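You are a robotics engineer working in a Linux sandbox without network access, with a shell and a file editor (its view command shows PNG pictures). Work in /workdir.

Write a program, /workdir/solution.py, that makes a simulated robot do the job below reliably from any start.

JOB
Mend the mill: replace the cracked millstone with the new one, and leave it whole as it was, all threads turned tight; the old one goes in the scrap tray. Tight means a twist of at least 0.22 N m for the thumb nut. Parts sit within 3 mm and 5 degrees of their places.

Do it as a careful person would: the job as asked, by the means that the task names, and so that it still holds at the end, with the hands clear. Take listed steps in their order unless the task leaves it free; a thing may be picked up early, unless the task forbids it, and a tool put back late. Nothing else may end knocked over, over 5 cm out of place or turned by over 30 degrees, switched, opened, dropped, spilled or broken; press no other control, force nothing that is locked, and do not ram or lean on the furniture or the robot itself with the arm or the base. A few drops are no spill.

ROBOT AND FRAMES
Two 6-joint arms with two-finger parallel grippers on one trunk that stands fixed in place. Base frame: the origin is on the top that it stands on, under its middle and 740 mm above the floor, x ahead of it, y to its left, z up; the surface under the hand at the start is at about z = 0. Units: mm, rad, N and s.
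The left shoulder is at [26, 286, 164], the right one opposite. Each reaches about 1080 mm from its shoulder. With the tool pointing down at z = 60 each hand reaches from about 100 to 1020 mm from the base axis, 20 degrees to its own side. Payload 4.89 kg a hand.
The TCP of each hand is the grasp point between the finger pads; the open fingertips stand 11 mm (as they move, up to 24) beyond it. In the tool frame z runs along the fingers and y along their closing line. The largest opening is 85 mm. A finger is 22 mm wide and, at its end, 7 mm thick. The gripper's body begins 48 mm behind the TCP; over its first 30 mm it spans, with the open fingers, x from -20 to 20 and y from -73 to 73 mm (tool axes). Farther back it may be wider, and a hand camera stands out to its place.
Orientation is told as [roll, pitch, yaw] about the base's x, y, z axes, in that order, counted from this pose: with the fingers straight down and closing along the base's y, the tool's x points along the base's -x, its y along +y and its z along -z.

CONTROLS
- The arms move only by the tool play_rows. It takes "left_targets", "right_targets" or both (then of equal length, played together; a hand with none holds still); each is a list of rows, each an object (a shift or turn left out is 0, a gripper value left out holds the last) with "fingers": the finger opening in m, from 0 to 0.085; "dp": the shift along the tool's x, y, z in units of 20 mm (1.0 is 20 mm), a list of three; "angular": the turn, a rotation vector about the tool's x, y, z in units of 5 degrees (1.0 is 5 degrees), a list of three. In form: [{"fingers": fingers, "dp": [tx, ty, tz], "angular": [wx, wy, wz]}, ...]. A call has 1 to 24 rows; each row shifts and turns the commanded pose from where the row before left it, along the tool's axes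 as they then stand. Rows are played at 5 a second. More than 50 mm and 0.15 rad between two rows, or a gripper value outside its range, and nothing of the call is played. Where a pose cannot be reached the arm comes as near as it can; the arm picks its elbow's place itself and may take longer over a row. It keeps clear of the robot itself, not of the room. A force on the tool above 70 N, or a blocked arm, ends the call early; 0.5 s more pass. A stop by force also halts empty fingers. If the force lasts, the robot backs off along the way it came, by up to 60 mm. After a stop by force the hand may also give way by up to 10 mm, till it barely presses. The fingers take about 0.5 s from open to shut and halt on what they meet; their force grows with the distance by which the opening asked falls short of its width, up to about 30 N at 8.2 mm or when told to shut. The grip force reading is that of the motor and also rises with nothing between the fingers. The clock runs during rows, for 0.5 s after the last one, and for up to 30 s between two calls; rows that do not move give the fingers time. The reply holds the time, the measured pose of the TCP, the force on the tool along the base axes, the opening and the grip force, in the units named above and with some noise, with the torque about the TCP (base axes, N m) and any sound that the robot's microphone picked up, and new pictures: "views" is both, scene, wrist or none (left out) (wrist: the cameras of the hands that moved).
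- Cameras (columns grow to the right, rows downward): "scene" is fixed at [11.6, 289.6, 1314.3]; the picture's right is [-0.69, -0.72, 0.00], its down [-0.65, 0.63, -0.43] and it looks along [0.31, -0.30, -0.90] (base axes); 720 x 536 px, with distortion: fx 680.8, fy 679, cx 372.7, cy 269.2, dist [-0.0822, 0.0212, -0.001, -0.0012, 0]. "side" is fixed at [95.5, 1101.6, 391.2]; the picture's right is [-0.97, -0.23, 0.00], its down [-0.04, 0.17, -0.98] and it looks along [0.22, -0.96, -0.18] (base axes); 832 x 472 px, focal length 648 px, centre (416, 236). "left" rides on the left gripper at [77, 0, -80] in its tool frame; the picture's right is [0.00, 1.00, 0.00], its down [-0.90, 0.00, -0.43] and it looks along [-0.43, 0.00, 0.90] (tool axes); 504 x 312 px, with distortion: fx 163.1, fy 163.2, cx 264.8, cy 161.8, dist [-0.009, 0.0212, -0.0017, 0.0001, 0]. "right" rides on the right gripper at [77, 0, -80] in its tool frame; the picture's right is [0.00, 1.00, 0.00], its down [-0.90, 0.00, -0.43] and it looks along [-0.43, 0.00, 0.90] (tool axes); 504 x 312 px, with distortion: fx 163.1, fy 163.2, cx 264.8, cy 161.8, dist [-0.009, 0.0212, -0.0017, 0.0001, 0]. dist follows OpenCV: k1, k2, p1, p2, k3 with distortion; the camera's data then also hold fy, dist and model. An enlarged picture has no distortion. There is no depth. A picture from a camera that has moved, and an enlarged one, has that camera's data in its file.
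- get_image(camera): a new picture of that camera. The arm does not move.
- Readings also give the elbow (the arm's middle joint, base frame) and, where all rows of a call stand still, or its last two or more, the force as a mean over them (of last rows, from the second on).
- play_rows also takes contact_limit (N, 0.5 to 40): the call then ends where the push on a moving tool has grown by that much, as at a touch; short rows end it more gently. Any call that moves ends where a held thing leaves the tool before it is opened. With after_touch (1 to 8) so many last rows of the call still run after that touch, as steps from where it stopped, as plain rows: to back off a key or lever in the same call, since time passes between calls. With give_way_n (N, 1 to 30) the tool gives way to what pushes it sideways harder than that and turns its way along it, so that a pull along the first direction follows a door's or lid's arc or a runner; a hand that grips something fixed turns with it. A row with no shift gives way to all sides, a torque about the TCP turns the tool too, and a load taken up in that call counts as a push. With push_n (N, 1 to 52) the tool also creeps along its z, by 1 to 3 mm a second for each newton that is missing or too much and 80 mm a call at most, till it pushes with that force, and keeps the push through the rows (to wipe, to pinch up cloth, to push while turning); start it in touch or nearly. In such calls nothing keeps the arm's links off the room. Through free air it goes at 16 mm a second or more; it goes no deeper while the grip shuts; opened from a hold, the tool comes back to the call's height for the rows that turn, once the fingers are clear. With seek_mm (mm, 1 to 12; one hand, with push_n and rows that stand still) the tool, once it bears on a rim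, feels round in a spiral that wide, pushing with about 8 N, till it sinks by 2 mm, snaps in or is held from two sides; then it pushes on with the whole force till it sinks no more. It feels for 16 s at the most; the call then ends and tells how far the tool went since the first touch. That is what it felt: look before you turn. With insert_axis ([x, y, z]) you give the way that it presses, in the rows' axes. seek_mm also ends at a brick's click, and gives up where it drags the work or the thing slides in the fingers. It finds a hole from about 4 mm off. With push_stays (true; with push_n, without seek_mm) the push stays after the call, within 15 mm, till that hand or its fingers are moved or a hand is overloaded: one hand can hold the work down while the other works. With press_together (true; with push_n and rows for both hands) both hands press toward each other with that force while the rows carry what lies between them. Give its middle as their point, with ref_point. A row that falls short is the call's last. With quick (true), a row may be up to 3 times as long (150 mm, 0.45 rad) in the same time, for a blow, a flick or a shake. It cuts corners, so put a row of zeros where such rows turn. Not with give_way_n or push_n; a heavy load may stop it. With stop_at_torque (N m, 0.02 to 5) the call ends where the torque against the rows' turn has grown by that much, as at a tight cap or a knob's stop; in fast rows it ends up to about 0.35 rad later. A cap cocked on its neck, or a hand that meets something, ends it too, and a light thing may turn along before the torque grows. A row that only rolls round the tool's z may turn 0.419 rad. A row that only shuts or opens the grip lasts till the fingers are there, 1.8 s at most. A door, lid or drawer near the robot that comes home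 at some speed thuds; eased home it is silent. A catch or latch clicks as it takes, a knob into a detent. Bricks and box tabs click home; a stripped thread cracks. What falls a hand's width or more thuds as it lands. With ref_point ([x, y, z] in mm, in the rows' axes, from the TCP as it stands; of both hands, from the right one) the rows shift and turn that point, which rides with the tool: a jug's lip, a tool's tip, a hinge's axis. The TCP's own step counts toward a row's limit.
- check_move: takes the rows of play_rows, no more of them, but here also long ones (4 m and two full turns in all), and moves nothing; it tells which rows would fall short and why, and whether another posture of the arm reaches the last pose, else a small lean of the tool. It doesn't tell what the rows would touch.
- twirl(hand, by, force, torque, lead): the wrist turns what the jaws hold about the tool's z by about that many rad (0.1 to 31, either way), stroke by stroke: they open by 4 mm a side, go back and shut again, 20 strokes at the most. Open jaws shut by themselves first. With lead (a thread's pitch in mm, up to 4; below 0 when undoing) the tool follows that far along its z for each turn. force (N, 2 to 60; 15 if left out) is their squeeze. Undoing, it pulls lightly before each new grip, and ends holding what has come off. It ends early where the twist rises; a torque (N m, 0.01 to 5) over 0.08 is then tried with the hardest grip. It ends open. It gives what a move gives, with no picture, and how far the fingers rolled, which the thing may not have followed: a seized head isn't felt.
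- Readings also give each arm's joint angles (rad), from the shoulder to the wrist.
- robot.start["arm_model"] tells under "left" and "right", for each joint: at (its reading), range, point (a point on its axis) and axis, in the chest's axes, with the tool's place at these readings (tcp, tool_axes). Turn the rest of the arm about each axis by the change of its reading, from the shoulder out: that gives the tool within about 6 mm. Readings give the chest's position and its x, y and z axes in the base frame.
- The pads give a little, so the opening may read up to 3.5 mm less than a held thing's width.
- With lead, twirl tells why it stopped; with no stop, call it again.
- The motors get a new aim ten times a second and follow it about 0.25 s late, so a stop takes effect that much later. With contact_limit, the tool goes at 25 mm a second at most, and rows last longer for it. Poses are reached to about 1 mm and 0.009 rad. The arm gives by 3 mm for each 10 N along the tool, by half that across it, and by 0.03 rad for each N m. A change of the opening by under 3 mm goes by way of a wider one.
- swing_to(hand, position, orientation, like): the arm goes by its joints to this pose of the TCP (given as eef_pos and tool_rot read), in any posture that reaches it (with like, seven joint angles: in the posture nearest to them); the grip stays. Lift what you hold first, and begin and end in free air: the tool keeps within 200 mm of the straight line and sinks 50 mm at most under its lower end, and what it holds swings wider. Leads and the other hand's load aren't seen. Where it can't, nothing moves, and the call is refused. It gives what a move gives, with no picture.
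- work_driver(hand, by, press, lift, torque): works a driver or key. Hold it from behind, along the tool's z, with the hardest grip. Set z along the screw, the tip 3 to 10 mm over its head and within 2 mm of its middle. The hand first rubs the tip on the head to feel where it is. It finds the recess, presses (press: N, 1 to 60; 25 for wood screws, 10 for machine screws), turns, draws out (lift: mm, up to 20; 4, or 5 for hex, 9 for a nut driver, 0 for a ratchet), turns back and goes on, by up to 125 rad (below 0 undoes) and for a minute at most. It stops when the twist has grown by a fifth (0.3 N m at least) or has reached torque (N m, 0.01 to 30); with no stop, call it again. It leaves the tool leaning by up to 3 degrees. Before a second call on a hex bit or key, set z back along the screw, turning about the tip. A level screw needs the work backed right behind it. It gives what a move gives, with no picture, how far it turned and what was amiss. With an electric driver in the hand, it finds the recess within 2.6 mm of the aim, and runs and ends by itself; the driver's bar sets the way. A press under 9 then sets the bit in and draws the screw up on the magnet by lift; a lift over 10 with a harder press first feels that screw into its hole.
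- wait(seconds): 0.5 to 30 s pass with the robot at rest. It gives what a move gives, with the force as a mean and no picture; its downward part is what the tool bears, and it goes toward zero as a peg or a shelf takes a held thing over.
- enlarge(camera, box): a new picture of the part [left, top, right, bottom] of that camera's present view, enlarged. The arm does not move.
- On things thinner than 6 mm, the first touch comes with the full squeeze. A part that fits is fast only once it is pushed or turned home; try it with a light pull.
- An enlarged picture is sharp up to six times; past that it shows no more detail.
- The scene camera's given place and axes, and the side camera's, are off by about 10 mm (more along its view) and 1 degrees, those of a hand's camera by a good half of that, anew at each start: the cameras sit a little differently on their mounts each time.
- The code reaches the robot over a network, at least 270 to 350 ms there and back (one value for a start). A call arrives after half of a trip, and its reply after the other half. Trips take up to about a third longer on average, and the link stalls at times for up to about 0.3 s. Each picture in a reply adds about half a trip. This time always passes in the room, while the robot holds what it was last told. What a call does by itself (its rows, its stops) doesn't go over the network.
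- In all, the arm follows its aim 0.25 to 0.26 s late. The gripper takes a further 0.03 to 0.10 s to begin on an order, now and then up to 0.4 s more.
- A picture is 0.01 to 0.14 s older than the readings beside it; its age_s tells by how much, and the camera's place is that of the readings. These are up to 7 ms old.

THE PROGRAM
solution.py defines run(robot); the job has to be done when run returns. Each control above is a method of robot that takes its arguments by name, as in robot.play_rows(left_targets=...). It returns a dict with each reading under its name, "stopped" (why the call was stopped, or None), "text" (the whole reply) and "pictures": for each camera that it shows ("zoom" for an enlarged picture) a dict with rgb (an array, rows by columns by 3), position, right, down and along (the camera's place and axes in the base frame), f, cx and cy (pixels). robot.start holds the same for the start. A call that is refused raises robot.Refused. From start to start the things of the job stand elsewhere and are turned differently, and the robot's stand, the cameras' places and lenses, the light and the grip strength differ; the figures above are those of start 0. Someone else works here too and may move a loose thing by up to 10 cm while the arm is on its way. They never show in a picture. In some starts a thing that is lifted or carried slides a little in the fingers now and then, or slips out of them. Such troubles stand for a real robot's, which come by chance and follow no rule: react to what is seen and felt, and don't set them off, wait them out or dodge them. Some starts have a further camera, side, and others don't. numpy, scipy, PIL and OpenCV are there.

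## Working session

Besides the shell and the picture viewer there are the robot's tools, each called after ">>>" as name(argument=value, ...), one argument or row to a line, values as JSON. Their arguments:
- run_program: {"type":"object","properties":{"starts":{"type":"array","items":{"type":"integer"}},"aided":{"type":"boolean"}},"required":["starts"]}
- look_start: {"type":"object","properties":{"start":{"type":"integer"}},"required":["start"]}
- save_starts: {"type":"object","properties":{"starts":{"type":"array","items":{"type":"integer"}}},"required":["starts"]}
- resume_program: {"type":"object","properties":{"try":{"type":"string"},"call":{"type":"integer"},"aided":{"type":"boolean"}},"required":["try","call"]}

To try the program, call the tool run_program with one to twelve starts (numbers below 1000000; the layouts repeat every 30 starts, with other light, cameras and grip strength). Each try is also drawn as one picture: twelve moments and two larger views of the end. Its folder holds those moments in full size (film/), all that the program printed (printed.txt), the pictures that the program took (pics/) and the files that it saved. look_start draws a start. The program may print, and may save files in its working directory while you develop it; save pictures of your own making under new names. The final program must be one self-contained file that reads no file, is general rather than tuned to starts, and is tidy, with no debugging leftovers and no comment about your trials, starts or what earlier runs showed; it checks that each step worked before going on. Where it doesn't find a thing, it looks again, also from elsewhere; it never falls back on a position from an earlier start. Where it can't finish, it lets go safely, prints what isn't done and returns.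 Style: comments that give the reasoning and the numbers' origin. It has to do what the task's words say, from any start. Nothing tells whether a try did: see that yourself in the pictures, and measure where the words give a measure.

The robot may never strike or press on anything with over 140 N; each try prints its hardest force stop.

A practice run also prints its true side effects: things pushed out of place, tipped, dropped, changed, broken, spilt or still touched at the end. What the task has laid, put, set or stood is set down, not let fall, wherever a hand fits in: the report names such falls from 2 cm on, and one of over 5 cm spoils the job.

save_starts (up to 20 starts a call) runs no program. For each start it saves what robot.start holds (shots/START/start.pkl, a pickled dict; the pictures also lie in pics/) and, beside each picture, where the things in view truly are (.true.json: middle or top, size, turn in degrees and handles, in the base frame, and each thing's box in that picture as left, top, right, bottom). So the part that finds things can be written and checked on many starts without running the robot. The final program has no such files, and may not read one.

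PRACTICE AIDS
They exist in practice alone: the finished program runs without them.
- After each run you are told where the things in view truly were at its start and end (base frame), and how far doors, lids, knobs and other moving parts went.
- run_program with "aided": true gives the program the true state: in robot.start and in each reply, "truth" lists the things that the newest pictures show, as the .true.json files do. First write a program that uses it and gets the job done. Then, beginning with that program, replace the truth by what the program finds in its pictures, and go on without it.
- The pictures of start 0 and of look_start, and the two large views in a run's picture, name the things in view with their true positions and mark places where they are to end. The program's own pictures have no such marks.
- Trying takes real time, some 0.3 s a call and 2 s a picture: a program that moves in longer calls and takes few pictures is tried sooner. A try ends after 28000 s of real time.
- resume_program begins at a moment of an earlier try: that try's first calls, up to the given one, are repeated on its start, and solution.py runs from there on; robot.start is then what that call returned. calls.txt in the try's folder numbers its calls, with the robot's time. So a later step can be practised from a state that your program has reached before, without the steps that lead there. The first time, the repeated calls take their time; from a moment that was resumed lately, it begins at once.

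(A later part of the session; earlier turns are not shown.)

View /workdir/v/a.png

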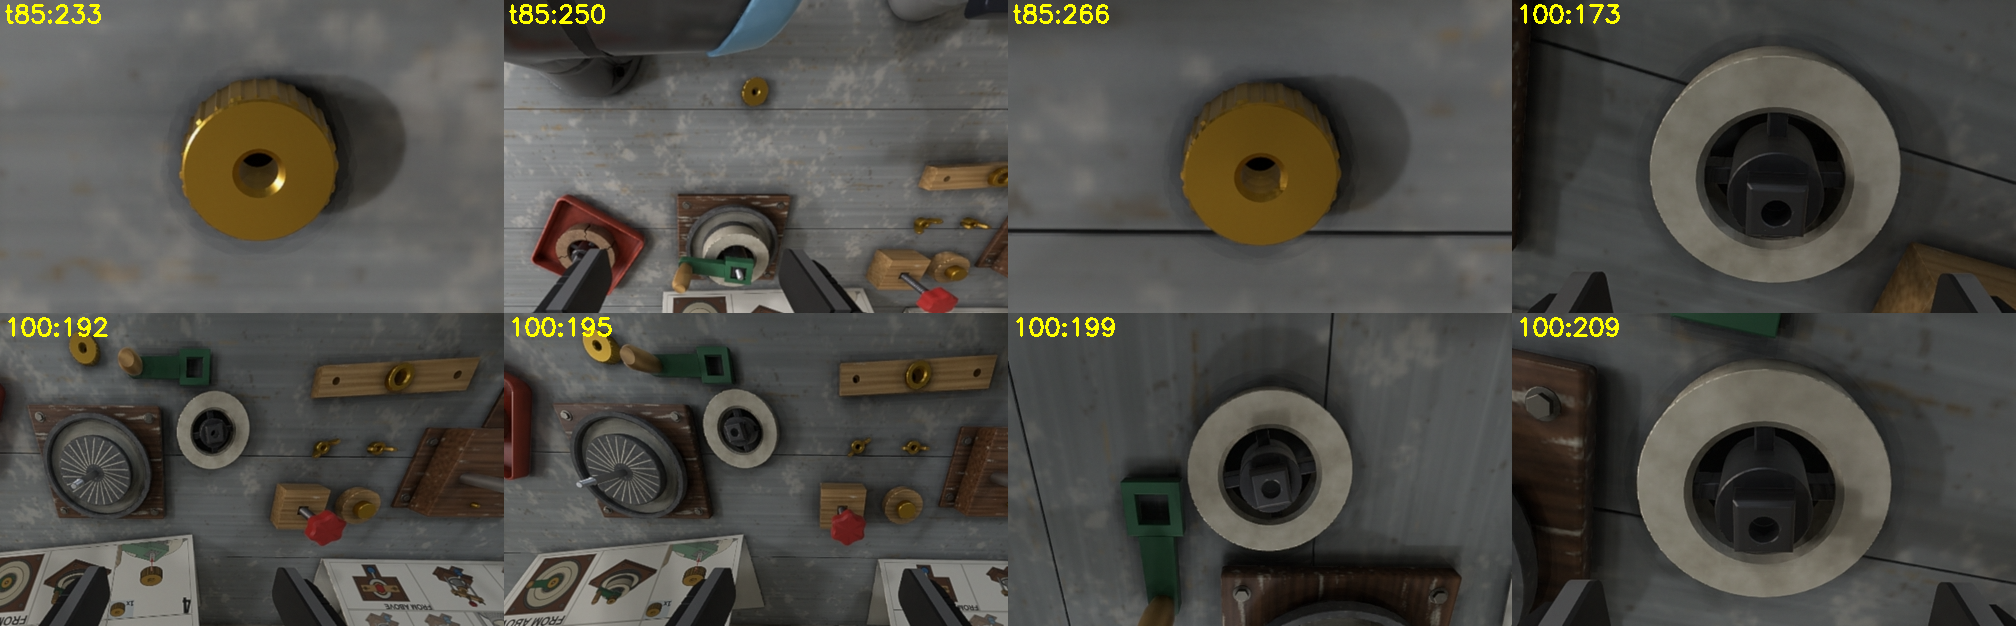

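>>> run_program(
  starts=[101,102,103,104,105,106,107,108,109,110,111,112],
)

```text
start 101: the program ran to its end; ended at 587 s after 355 calls; force stops 0; side effects: none; picture: runs/046_start101/film.png
truly, at the start (base frame, mm): new millstone middle [47.0, 158.0, 25.0], turned 138.0 degrees; mill crank middle [321.0, 4.0, 113.0], turned -90.0 degrees; thumb nut middle [320.0, 40.0, 104.0], turned -90.0 degrees; cracked millstone middle [320.0, 40.0, 71.0], turned -90.0 degrees; scrap tray top [315.0, -187.0, 4.0], turned -105.0 degrees; leaflet middle [573.0, -14.0, 133.0], turned -85.0 degrees; press spindle middle [380.0, 365.0, 56.0], turned -90.0 degrees; spindle holder middle [380.0, 365.0, 18.0], turned -90.0 degrees; scrap tray middle [315.0, -187.0, 13.0], turned -105.0 degrees; pressing block middle [380.0, 470.0, 18.0], turned -90.0 degrees
truly, at the end (base frame, mm): new millstone middle [321.0, 40.0, 71.0], turned 180.0 degrees; mill crank middle [321.0, 4.0, 113.0], turned -91.0 degrees; thumb nut middle [320.0, 40.0, 104.0], turned 129.0 degrees; cracked millstone middle [316.0, -186.0, 29.0], turned -105.0 degrees; scrap tray top [315.0, -187.0, 4.0], turned -105.0 degrees; leaflet middle [573.0, -14.0, 133.0], turned -85.0 degrees; scrap tray middle [315.0, -187.0, 13.0], turned -105.0 degrees; press spindle middle [380.0, 365.0, 56.0], turned -90.0 degrees; spindle holder middle [380.0, 365.0, 18.0], turned -90.0 degrees
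Could not fit the crank: the crank slipped out of the fingers.
The thumb nut is tight at 0.46 N m.
The mill is mended.

start 102: the program ran to its end; ended at 480 s after 311 calls; force stops 0; side effects: none; picture: runs/046_start102/film.png
truly, at the start (base frame, mm): new millstone middle [204.0, 174.0, 25.0], turned -51.0 degrees; mill crank middle [321.0, -46.0, 113.0], turned -90.0 degrees; thumb nut middle [320.0, -10.0, 104.0], turned -90.0 degrees; cracked millstone middle [320.0, -10.0, 71.0], turned -90.0 degrees; scrap tray top [325.0, -233.0, 4.0], turned -86.0 degrees; press spindle middle [380.0, 315.0, 56.0], turned -90.0 degrees; leaflet middle [567.0, 34.0, 133.0], turned -98.0 degrees; spindle holder middle [380.0, 315.0, 18.0], turned -90.0 degrees; scrap tray middle [325.0, -233.0, 13.0], turned -86.0 degrees; pressing block middle [380.0, 420.0, 18.0], turned -90.0 degrees
truly, at the end (base frame, mm): new millstone middle [321.0, -10.0, 71.0], turned -90.0 degrees; mill crank middle [321.0, -46.0, 113.0], turned -91.0 degrees; thumb nut middle [320.0, -10.0, 104.0], turned 133.0 degrees; cracked millstone middle [328.0, -235.0, 29.0], turned -86.0 degrees; scrap tray top [325.0, -233.0, 4.0], turned -86.0 degrees; leaflet middle [567.0, 34.0, 133.0], turned -98.0 degrees; scrap tray middle [325.0, -233.0, 13.0], turned -86.0 degrees; press spindle middle [380.0, 315.0, 56.0], turned -90.0 degrees; spindle holder middle [380.0, 315.0, 18.0], turned -90.0 degrees
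The thumb nut is tight at 0.41 N m.
The mill is mended.

start 103: the program ran to its end; ended at 465 s after 285 calls; force stops 0; side effects: none; picture: runs/046_start103/film.png
truly, at the start (base frame, mm): new millstone middle [296.0, 207.0, 25.0], turned -66.0 degrees; mill crank middle [371.0, -46.0, 113.0], turned -90.0 degrees; thumb nut middle [370.0, -10.0, 104.0], turned -90.0 degrees; cracked millstone middle [370.0, -10.0, 71.0], turned -90.0 degrees; scrap tray top [393.0, -273.0, 4.0], turned -103.0 degrees; leaflet middle [626.0, -99.0, 133.0], turned -92.0 degrees; press spindle middle [430.0, 315.0, 56.0], turned -90.0 degrees; scrap tray middle [393.0, -273.0, 13.0], turned -103.0 degrees; spindle holder middle [430.0, 315.0, 18.0], turned -90.0 degrees
truly, at the end (base frame, mm): new millstone middle [370.0, -9.0, 71.0], turned -90.0 degrees; mill crank middle [370.0, -46.0, 113.0], turned -91.0 degrees; thumb nut middle [371.0, -10.0, 104.0], turned 139.0 degrees; cracked millstone middle [395.0, -274.0, 29.0], turned -103.0 degrees; scrap tray top [393.0, -273.0, 4.0], turned -103.0 degrees; leaflet middle [626.0, -99.0, 133.0], turned -92.0 degrees; scrap tray middle [393.0, -273.0, 13.0], turned -103.0 degrees; press spindle middle [430.0, 315.0, 56.0], turned -90.0 degrees; spindle holder middle [430.0, 315.0, 18.0], turned -90.0 degrees
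The thumb nut is tight at 0.41 N m.
The mill is mended.

start 104: the program ran to its end; ended at 466 s after 276 calls; force stops 0; side effects: none; picture: runs/046_start104/film.png
truly, at the start (base frame, mm): new millstone middle [388.0, 225.0, 25.0], turned 112.0 degrees; mill crank middle [321.0, 4.0, 113.0], turned -90.0 degrees; thumb nut middle [320.0, 40.0, 104.0], turned -90.0 degrees; cracked millstone middle [320.0, 40.0, 71.0], turned -90.0 degrees; scrap tray top [295.0, -186.0, 4.0], turned -94.0 degrees; leaflet middle [586.0, 47.0, 133.0], turned -93.0 degrees; press spindle middle [380.0, 365.0, 56.0], turned -90.0 degrees; scrap tray middle [295.0, -186.0, 13.0], turned -94.0 degrees; spindle holder middle [380.0, 365.0, 18.0], turned -90.0 degrees; pressing block middle [380.0, 470.0, 18.0], turned -90.0 degrees
truly, at the end (base frame, mm): new millstone middle [320.0, 40.0, 71.0], turned 90.0 degrees; mill crank middle [320.0, 4.0, 113.0], turned -91.0 degrees; thumb nut middle [321.0, 40.0, 104.0], turned 132.0 degrees; cracked millstone middle [295.0, -186.0, 29.0], turned -94.0 degrees; scrap tray top [295.0, -186.0, 4.0], turned -94.0 degrees; leaflet middle [586.0, 47.0, 133.0], turned -93.0 degrees; scrap tray middle [295.0, -186.0, 13.0], turned -94.0 degrees; press spindle middle [380.0, 365.0, 56.0], turned -90.0 degrees; spindle holder middle [380.0, 365.0, 18.0], turned -90.0 degrees
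The thumb nut is tight at 0.39 N m.
The mill is mended.

start 105: the program ran to its end; ended at 489 s after 310 calls; force stops 0; side effects: none; picture: runs/046_start105/film.png
truly, at the start (base frame, mm): new millstone middle [365.0, 212.0, 25.0], turned -90.0 degrees; mill crank middle [371.0, -46.0, 113.0], turned -90.0 degrees; thumb nut middle [371.0, -10.0, 104.0], turned -90.0 degrees; cracked millstone middle [371.0, -10.0, 71.0], turned -90.0 degrees; scrap tray top [336.0, -229.0, 4.0], turned -105.0 degrees; leaflet middle [627.0, 43.0, 133.0], turned -97.0 degrees; press spindle middle [430.0, 315.0, 56.0], turned -90.0 degrees; spindle holder middle [430.0, 315.0, 18.0], turned -90.0 degrees; scrap tray middle [336.0, -229.0, 13.0], turned -105.0 degrees; pressing block middle [430.0, 420.0, 18.0], turned -90.0 degrees; wing nut middle [335.0, 335.0, 12.0], turned -50.0 degrees
truly, at the end (base frame, mm): new millstone middle [370.0, -10.0, 71.0], turned -90.0 degrees; mill crank middle [370.0, -46.0, 113.0], turned -91.0 degrees; thumb nut middle [371.0, -10.0, 104.0], turned 147.0 degrees; cracked millstone middle [336.0, -229.0, 29.0], turned -105.0 degrees; scrap tray top [336.0, -229.0, 4.0], turned -105.0 degrees; leaflet middle [627.0, 43.0, 133.0], turned -97.0 degrees; scrap tray middle [336.0, -229.0, 13.0], turned -105.0 degrees; press spindle middle [430.0, 315.0, 56.0], turned -90.0 degrees; spindle holder middle [430.0, 315.0, 18.0], turned -90.0 degrees
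Could not put the cracked millstone in the scrap tray: the cracked millstone slipped out of the fingers.
The thumb nut is tight at 0.43 N m.
The mill is mended.

start 106: the program ran to its end; ended at 451 s after 281 calls; force stops 0; side effects: none; picture: runs/046_start106/film.png
truly, at the start (base frame, mm): new millstone middle [311.0, 227.0, 25.0], turned -2.0 degrees; mill crank middle [371.0, -46.0, 113.0], turned -90.0 degrees; thumb nut middle [370.0, -10.0, 104.0], turned -90.0 degrees; cracked millstone middle [370.0, -10.0, 71.0], turned -90.0 degrees; scrap tray top [296.0, -230.0, 4.0], turned -114.0 degrees; leaflet middle [601.0, -45.0, 133.0], turned -86.0 degrees; press spindle middle [430.0, 315.0, 56.0], turned -90.0 degrees; scrap tray middle [296.0, -230.0, 13.0], turned -114.0 degrees; spindle holder middle [430.0, 315.0, 18.0], turned -90.0 degrees
truly, at the end (base frame, mm): new millstone middle [371.0, -10.0, 71.0], turned -1.0 degrees; mill crank middle [370.0, -46.0, 113.0], turned -91.0 degrees; thumb nut middle [371.0, -10.0, 104.0], turned 136.0 degrees; cracked millstone middle [298.0, -232.0, 29.0], turned -114.0 degrees; scrap tray top [296.0, -230.0, 4.0], turned -114.0 degrees; leaflet middle [601.0, -45.0, 133.0], turned -86.0 degrees; scrap tray middle [296.0, -230.0, 13.0], turned -114.0 degrees; press spindle middle [430.0, 315.0, 56.0], turned -90.0 degrees; spindle holder middle [430.0, 315.0, 18.0], turned -90.0 degrees
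The thumb nut is tight at 0.42 N m.
The mill is mended.

start 107: the program ran to its end; ended at 574 s after 355 calls; force stops 0; side effects: none; picture: runs/046_start107/film.png
truly, at the start (base frame, mm): new millstone middle [112.0, -130.0, 25.0], turned 58.0 degrees; mill crank middle [371.0, -246.0, 113.0], turned -90.0 degrees; thumb nut middle [371.0, -210.0, 104.0], turned -90.0 degrees; cracked millstone middle [371.0, -210.0, 71.0], turned -90.0 degrees; scrap tray top [327.0, -413.0, 4.0], turned -100.0 degrees; press spindle middle [430.0, 115.0, 56.0], turned -90.0 degrees; leaflet middle [625.0, -176.0, 133.0], turned -96.0 degrees; spindle holder middle [430.0, 115.0, 18.0], turned -90.0 degrees; scrap tray middle [327.0, -413.0, 13.0], turned -100.0 degrees; wing nut middle [335.0, 135.0, 12.0], turned -50.0 degrees; pressing block middle [430.0, 220.0, 18.0], turned -90.0 degrees; wing nut middle [335.0, 220.0, 12.0], turned -90.0 degrees
truly, at the end (base frame, mm): new millstone middle [370.0, -210.0, 71.0], turned 90.0 degrees; mill crank middle [370.0, -246.0, 113.0], turned -91.0 degrees; thumb nut middle [371.0, -210.0, 104.0], turned 176.0 degrees; cracked millstone middle [327.0, -412.0, 29.0], turned -100.0 degrees; scrap tray top [327.0, -413.0, 4.0], turned -100.0 degrees; leaflet middle [625.0, -176.0, 133.0], turned -96.0 degrees; scrap tray middle [327.0, -413.0, 13.0], turned -100.0 degrees; press spindle middle [430.0, 115.0, 56.0], turned -90.0 degrees; spindle holder middle [430.0, 115.0, 18.0], turned -90.0 degrees
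Could not take off the thumb nut: the thumb nut slipped out of the fingers.
Could not take off the thumb nut: the thumb nut slipped out of the fingers.
The thumb nut is tight at 0.44 N m.
The mill is mended.

start 108: the program ran to its end; ended at 460 s after 274 calls; force stops 0; side effects: none; picture: runs/046_start108/film.png
truly, at the start (base frame, mm): new millstone middle [147.0, -3.0, 25.0], turned 93.0 degrees; mill crank middle [321.0, 4.0, 113.0], turned -90.0 degrees; thumb nut middle [320.0, 40.0, 104.0], turned -90.0 degrees; cracked millstone middle [320.0, 40.0, 71.0], turned -90.0 degrees; scrap tray top [279.0, -186.0, 4.0], turned -86.0 degrees; leaflet middle [570.0, -10.0, 133.0], turned -84.0 degrees; press spindle middle [380.0, 365.0, 56.0], turned -90.0 degrees; spindle holder middle [380.0, 365.0, 18.0], turned -90.0 degrees
truly, at the end (base frame, mm): new millstone middle [321.0, 41.0, 71.0], turned 90.0 degrees; mill crank middle [321.0, 4.0, 113.0], turned -90.0 degrees; thumb nut middle [320.0, 40.0, 104.0], turned 128.0 degrees; cracked millstone middle [283.0, -186.0, 29.0], turned -86.0 degrees; scrap tray top [279.0, -186.0, 4.0], turned -86.0 degrees; leaflet middle [570.0, -10.0, 133.0], turned -84.0 degrees; scrap tray middle [279.0, -186.0, 13.0], turned -86.0 degrees; press spindle middle [380.0, 365.0, 56.0], turned -90.0 degrees; spindle holder middle [380.0, 365.0, 18.0], turned -90.0 degrees
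The thumb nut is tight at 0.49 N m.
The mill is mended.

start 109: the program ran to its end; ended at 533 s after 332 calls; force stops 0; side effects: none; picture: runs/046_start109/film.png
truly, at the start (base frame, mm): new millstone middle [90.0, 156.0, 25.0], turned -124.0 degrees; mill crank middle [321.0, 4.0, 113.0], turned -90.0 degrees; thumb nut middle [320.0, 40.0, 104.0], turned -90.0 degrees; cracked millstone middle [320.0, 40.0, 71.0], turned -90.0 degrees; scrap tray top [281.0, -167.0, 4.0], turned -83.0 degrees; leaflet middle [541.0, 145.0, 133.0], turned -88.0 degrees; press spindle middle [380.0, 365.0, 56.0], turned -90.0 degrees; scrap tray middle [281.0, -167.0, 13.0], turned -83.0 degrees; spindle holder middle [380.0, 365.0, 18.0], turned -90.0 degrees
truly, at the end (base frame, mm): new millstone middle [320.0, 39.0, 71.0], turned -90.0 degrees; mill crank middle [320.0, 3.0, 113.0], turned -90.0 degrees; thumb nut middle [321.0, 40.0, 104.0], turned 117.0 degrees; cracked millstone middle [281.0, -166.0, 29.0], turned -83.0 degrees; scrap tray top [281.0, -167.0, 4.0], turned -83.0 degrees; leaflet middle [541.0, 145.0, 133.0], turned -88.0 degrees; scrap tray middle [281.0, -167.0, 13.0], turned -83.0 degrees; press spindle middle [380.0, 365.0, 56.0], turned -90.0 degrees; spindle holder middle [380.0, 365.0, 18.0], turned -90.0 degrees
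Could not take off the thumb nut: the thumb nut slipped out of the fingers.
Could not fit the crank: the crank slipped out of the fingers.
The thumb nut is tight at 0.42 N m.
The mill is mended.

start 110: the program ran to its end; ended at 511 s after 311 calls; force stops 0; side effects: none; picture: runs/046_start110/film.png
truly, at the start (base frame, mm): new millstone middle [254.0, 197.0, 25.0], turned 13.0 degrees; mill crank middle [321.0, 4.0, 113.0], turned -90.0 degrees; thumb nut middle [320.0, 40.0, 104.0], turned -90.0 degrees; cracked millstone middle [320.0, 40.0, 71.0], turned -90.0 degrees; scrap tray top [314.0, -169.0, 4.0], turned -78.0 degrees; press spindle middle [380.0, 365.0, 56.0], turned -90.0 degrees; leaflet middle [572.0, -30.0, 133.0], turned -85.0 degrees; spindle holder middle [380.0, 365.0, 18.0], turned -90.0 degrees; pressing block middle [380.0, 470.0, 18.0], turned -90.0 degrees; scrap tray middle [314.0, -169.0, 13.0], turned -78.0 degrees
truly, at the end (base frame, mm): new millstone middle [321.0, 39.0, 71.0], turned 0.0 degrees; mill crank middle [321.0, 3.0, 113.0], turned -91.0 degrees; thumb nut middle [320.0, 40.0, 104.0], turned 129.0 degrees; cracked millstone middle [316.0, -170.0, 29.0], turned -78.0 degrees; scrap tray top [315.0, -169.0, 4.0], turned -78.0 degrees; leaflet middle [572.0, -30.0, 133.0], turned -85.0 degrees; scrap tray middle [315.0, -169.0, 13.0], turned -78.0 degrees; press spindle middle [380.0, 365.0, 56.0], turned -90.0 degrees; spindle holder middle [380.0, 365.0, 18.0], turned -90.0 degrees
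Could not fit the new millstone: the fingers shut to 0 mm, which is not the new millstone.
The thumb nut is tight at 0.40 N m.
The mill is mended.

start 111: the program ran to its end; ended at 470 s after 293 calls; force stops 0; side effects: none; picture: runs/046_start111/film.png
truly, at the start (base frame, mm): new millstone middle [190.0, 244.0, 25.0], turned 156.0 degrees; mill crank middle [321.0, 4.0, 113.0], turned -90.0 degrees; thumb nut middle [320.0, 40.0, 104.0], turned -90.0 degrees; cracked millstone middle [320.0, 40.0, 71.0], turned -90.0 degrees; scrap tray top [224.0, -205.0, 4.0], turned -84.0 degrees; press spindle middle [380.0, 365.0, 56.0], turned -90.0 degrees; leaflet middle [566.0, -42.0, 133.0], turned -90.0 degrees; spindle holder middle [380.0, 365.0, 18.0], turned -90.0 degrees
truly, at the end (base frame, mm): new millstone middle [321.0, 40.0, 71.0], turned -180.0 degrees; mill crank middle [321.0, 3.0, 113.0], turned -90.0 degrees; thumb nut middle [321.0, 40.0, 104.0], turned 107.0 degrees; cracked millstone middle [224.0, -206.0, 29.0], turned 6.0 degrees; scrap tray top [224.0, -205.0, 4.0], turned -84.0 degrees; leaflet middle [566.0, -42.0, 133.0], turned -90.0 degrees; scrap tray middle [224.0, -205.0, 13.0], turned -84.0 degrees; press spindle middle [380.0, 365.0, 56.0], turned -90.0 degrees; spindle holder middle [380.0, 365.0, 18.0], turned -90.0 degrees
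The thumb nut is tight at 0.50 N m.
The mill is mended.

start 112: the program ran to its end; ended at 456 s after 274 calls; force stops 0; side effects: none; picture: runs/046_start112/film.png
truly, at the start (base frame, mm): new millstone middle [322.0, 240.0, 25.0], turned -29.0 degrees; mill crank middle [321.0, 4.0, 113.0], turned -90.0 degrees; thumb nut middle [320.0, 40.0, 104.0], turned -90.0 degrees; cracked millstone middle [320.0, 40.0, 71.0], turned -90.0 degrees; scrap tray top [253.0, -212.0, 4.0], turned -117.0 degrees; leaflet middle [571.0, 12.0, 133.0], turned -85.0 degrees; press spindle middle [380.0, 365.0, 56.0], turned -90.0 degrees; spindle holder middle [380.0, 365.0, 18.0], turned -90.0 degrees; pressing block middle [380.0, 470.0, 18.0], turned -90.0 degrees
truly, at the end (base frame, mm): new millstone middle [321.0, 40.0, 71.0], turned 0.0 degrees; mill crank middle [320.0, 4.0, 113.0], turned -91.0 degrees; thumb nut middle [321.0, 40.0, 104.0], turned 132.0 degrees; cracked millstone middle [253.0, -213.0, 29.0], turned -116.0 degrees; scrap tray top [253.0, -212.0, 4.0], turned -117.0 degrees; leaflet middle [571.0, 12.0, 133.0], turned -85.0 degrees; scrap tray middle [253.0, -212.0, 13.0], turned -117.0 degrees; press spindle middle [380.0, 365.0, 56.0], turned -90.0 degrees; spindle holder middle [380.0, 365.0, 18.0], turned -90.0 degrees
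The thumb nut is tight at 0.39 N m.
The mill is mended.
```

```bash
cd /workdir && md5sum solution.py runs/04[456]_*/solution.py | cut -c1-32 | sort | uniq -c; grep -n "open(\|import \|truth\|pickle" solution.py | grep -v "hand.open\|self.open\|def open"; echo slips; grep -l "slipped" runs/04[456]_*/printed.txt; echo empty; grep -l "shut to" runs/04[456]_*/printed.txt; grep -h "tight at" runs/04[456]_*/printed.txt | awk '{print $7}' | sort -n | sed -n '1p;$p'; grep -L "The mill is mended" runs/04[456]_*/printed.txt
```

```text
     37 9044cc4031f485c6923d1b87e949193e
9:from contextlib import suppress
10:from dataclasses import dataclass, replace
11:from itertools import product
12:from typing import Callable
14:import cv2
15:import numpy as np
16:from scipy.ndimage import map_coordinates
17:from scipy.optimize import least_squares
18:from scipy.spatial.transform import Rotation
slips
runs/044_start86/printed.txt
runs/044_start88/printed.txt
runs/045_start89/printed.txt
runs/046_start101/printed.txt
runs/046_start105/printed.txt
runs/046_start107/printed.txt
runs/046_start109/printed.txt
empty
runs/044_start85/printed.txt
runs/045_start100/printed.txt
runs/046_start110/printed.txt
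0.39
0.65
```

View /workdir/runs/046_start107/film.png

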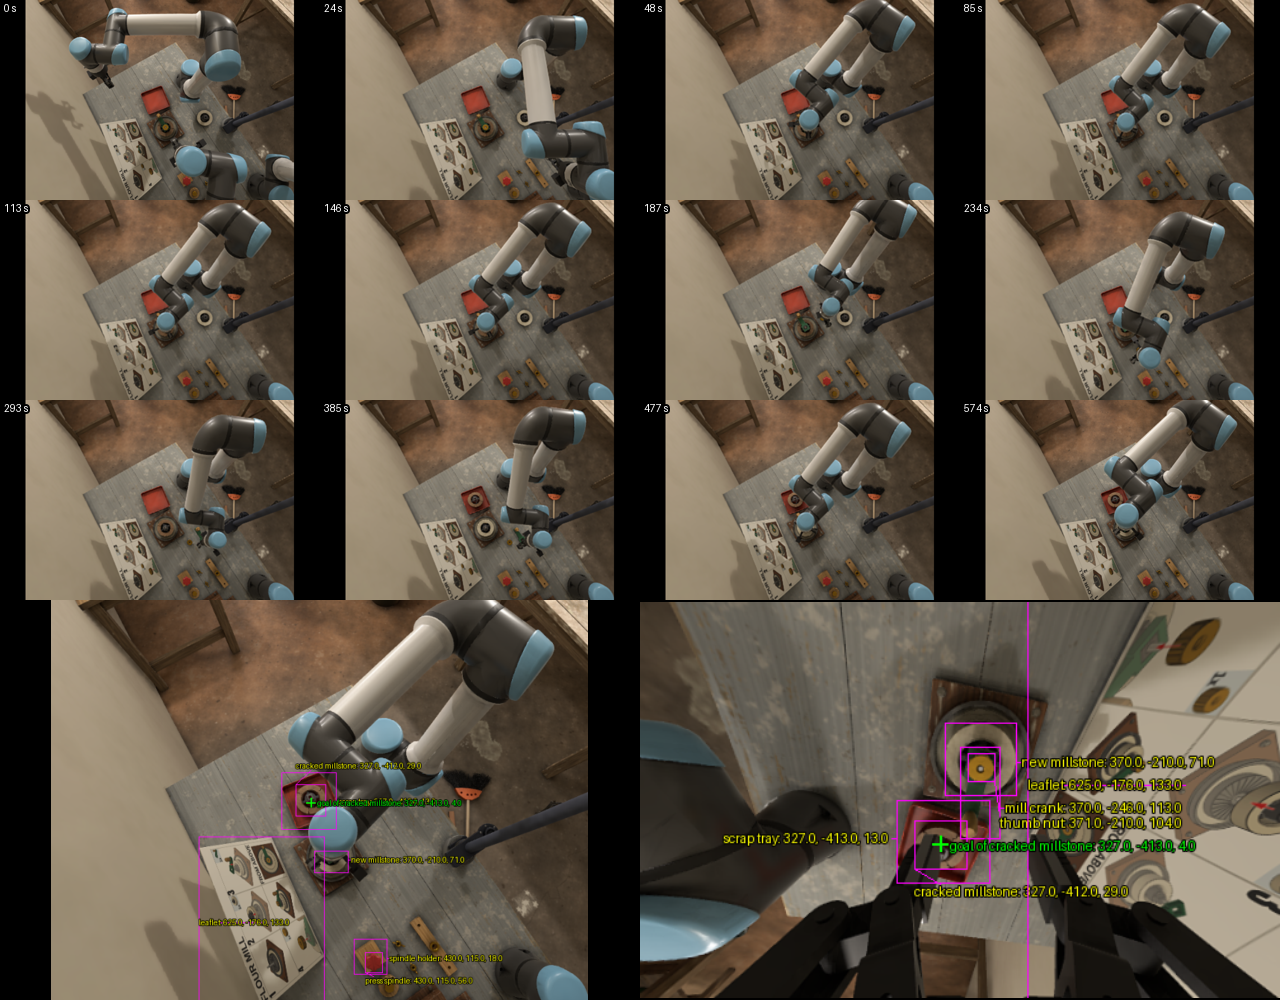

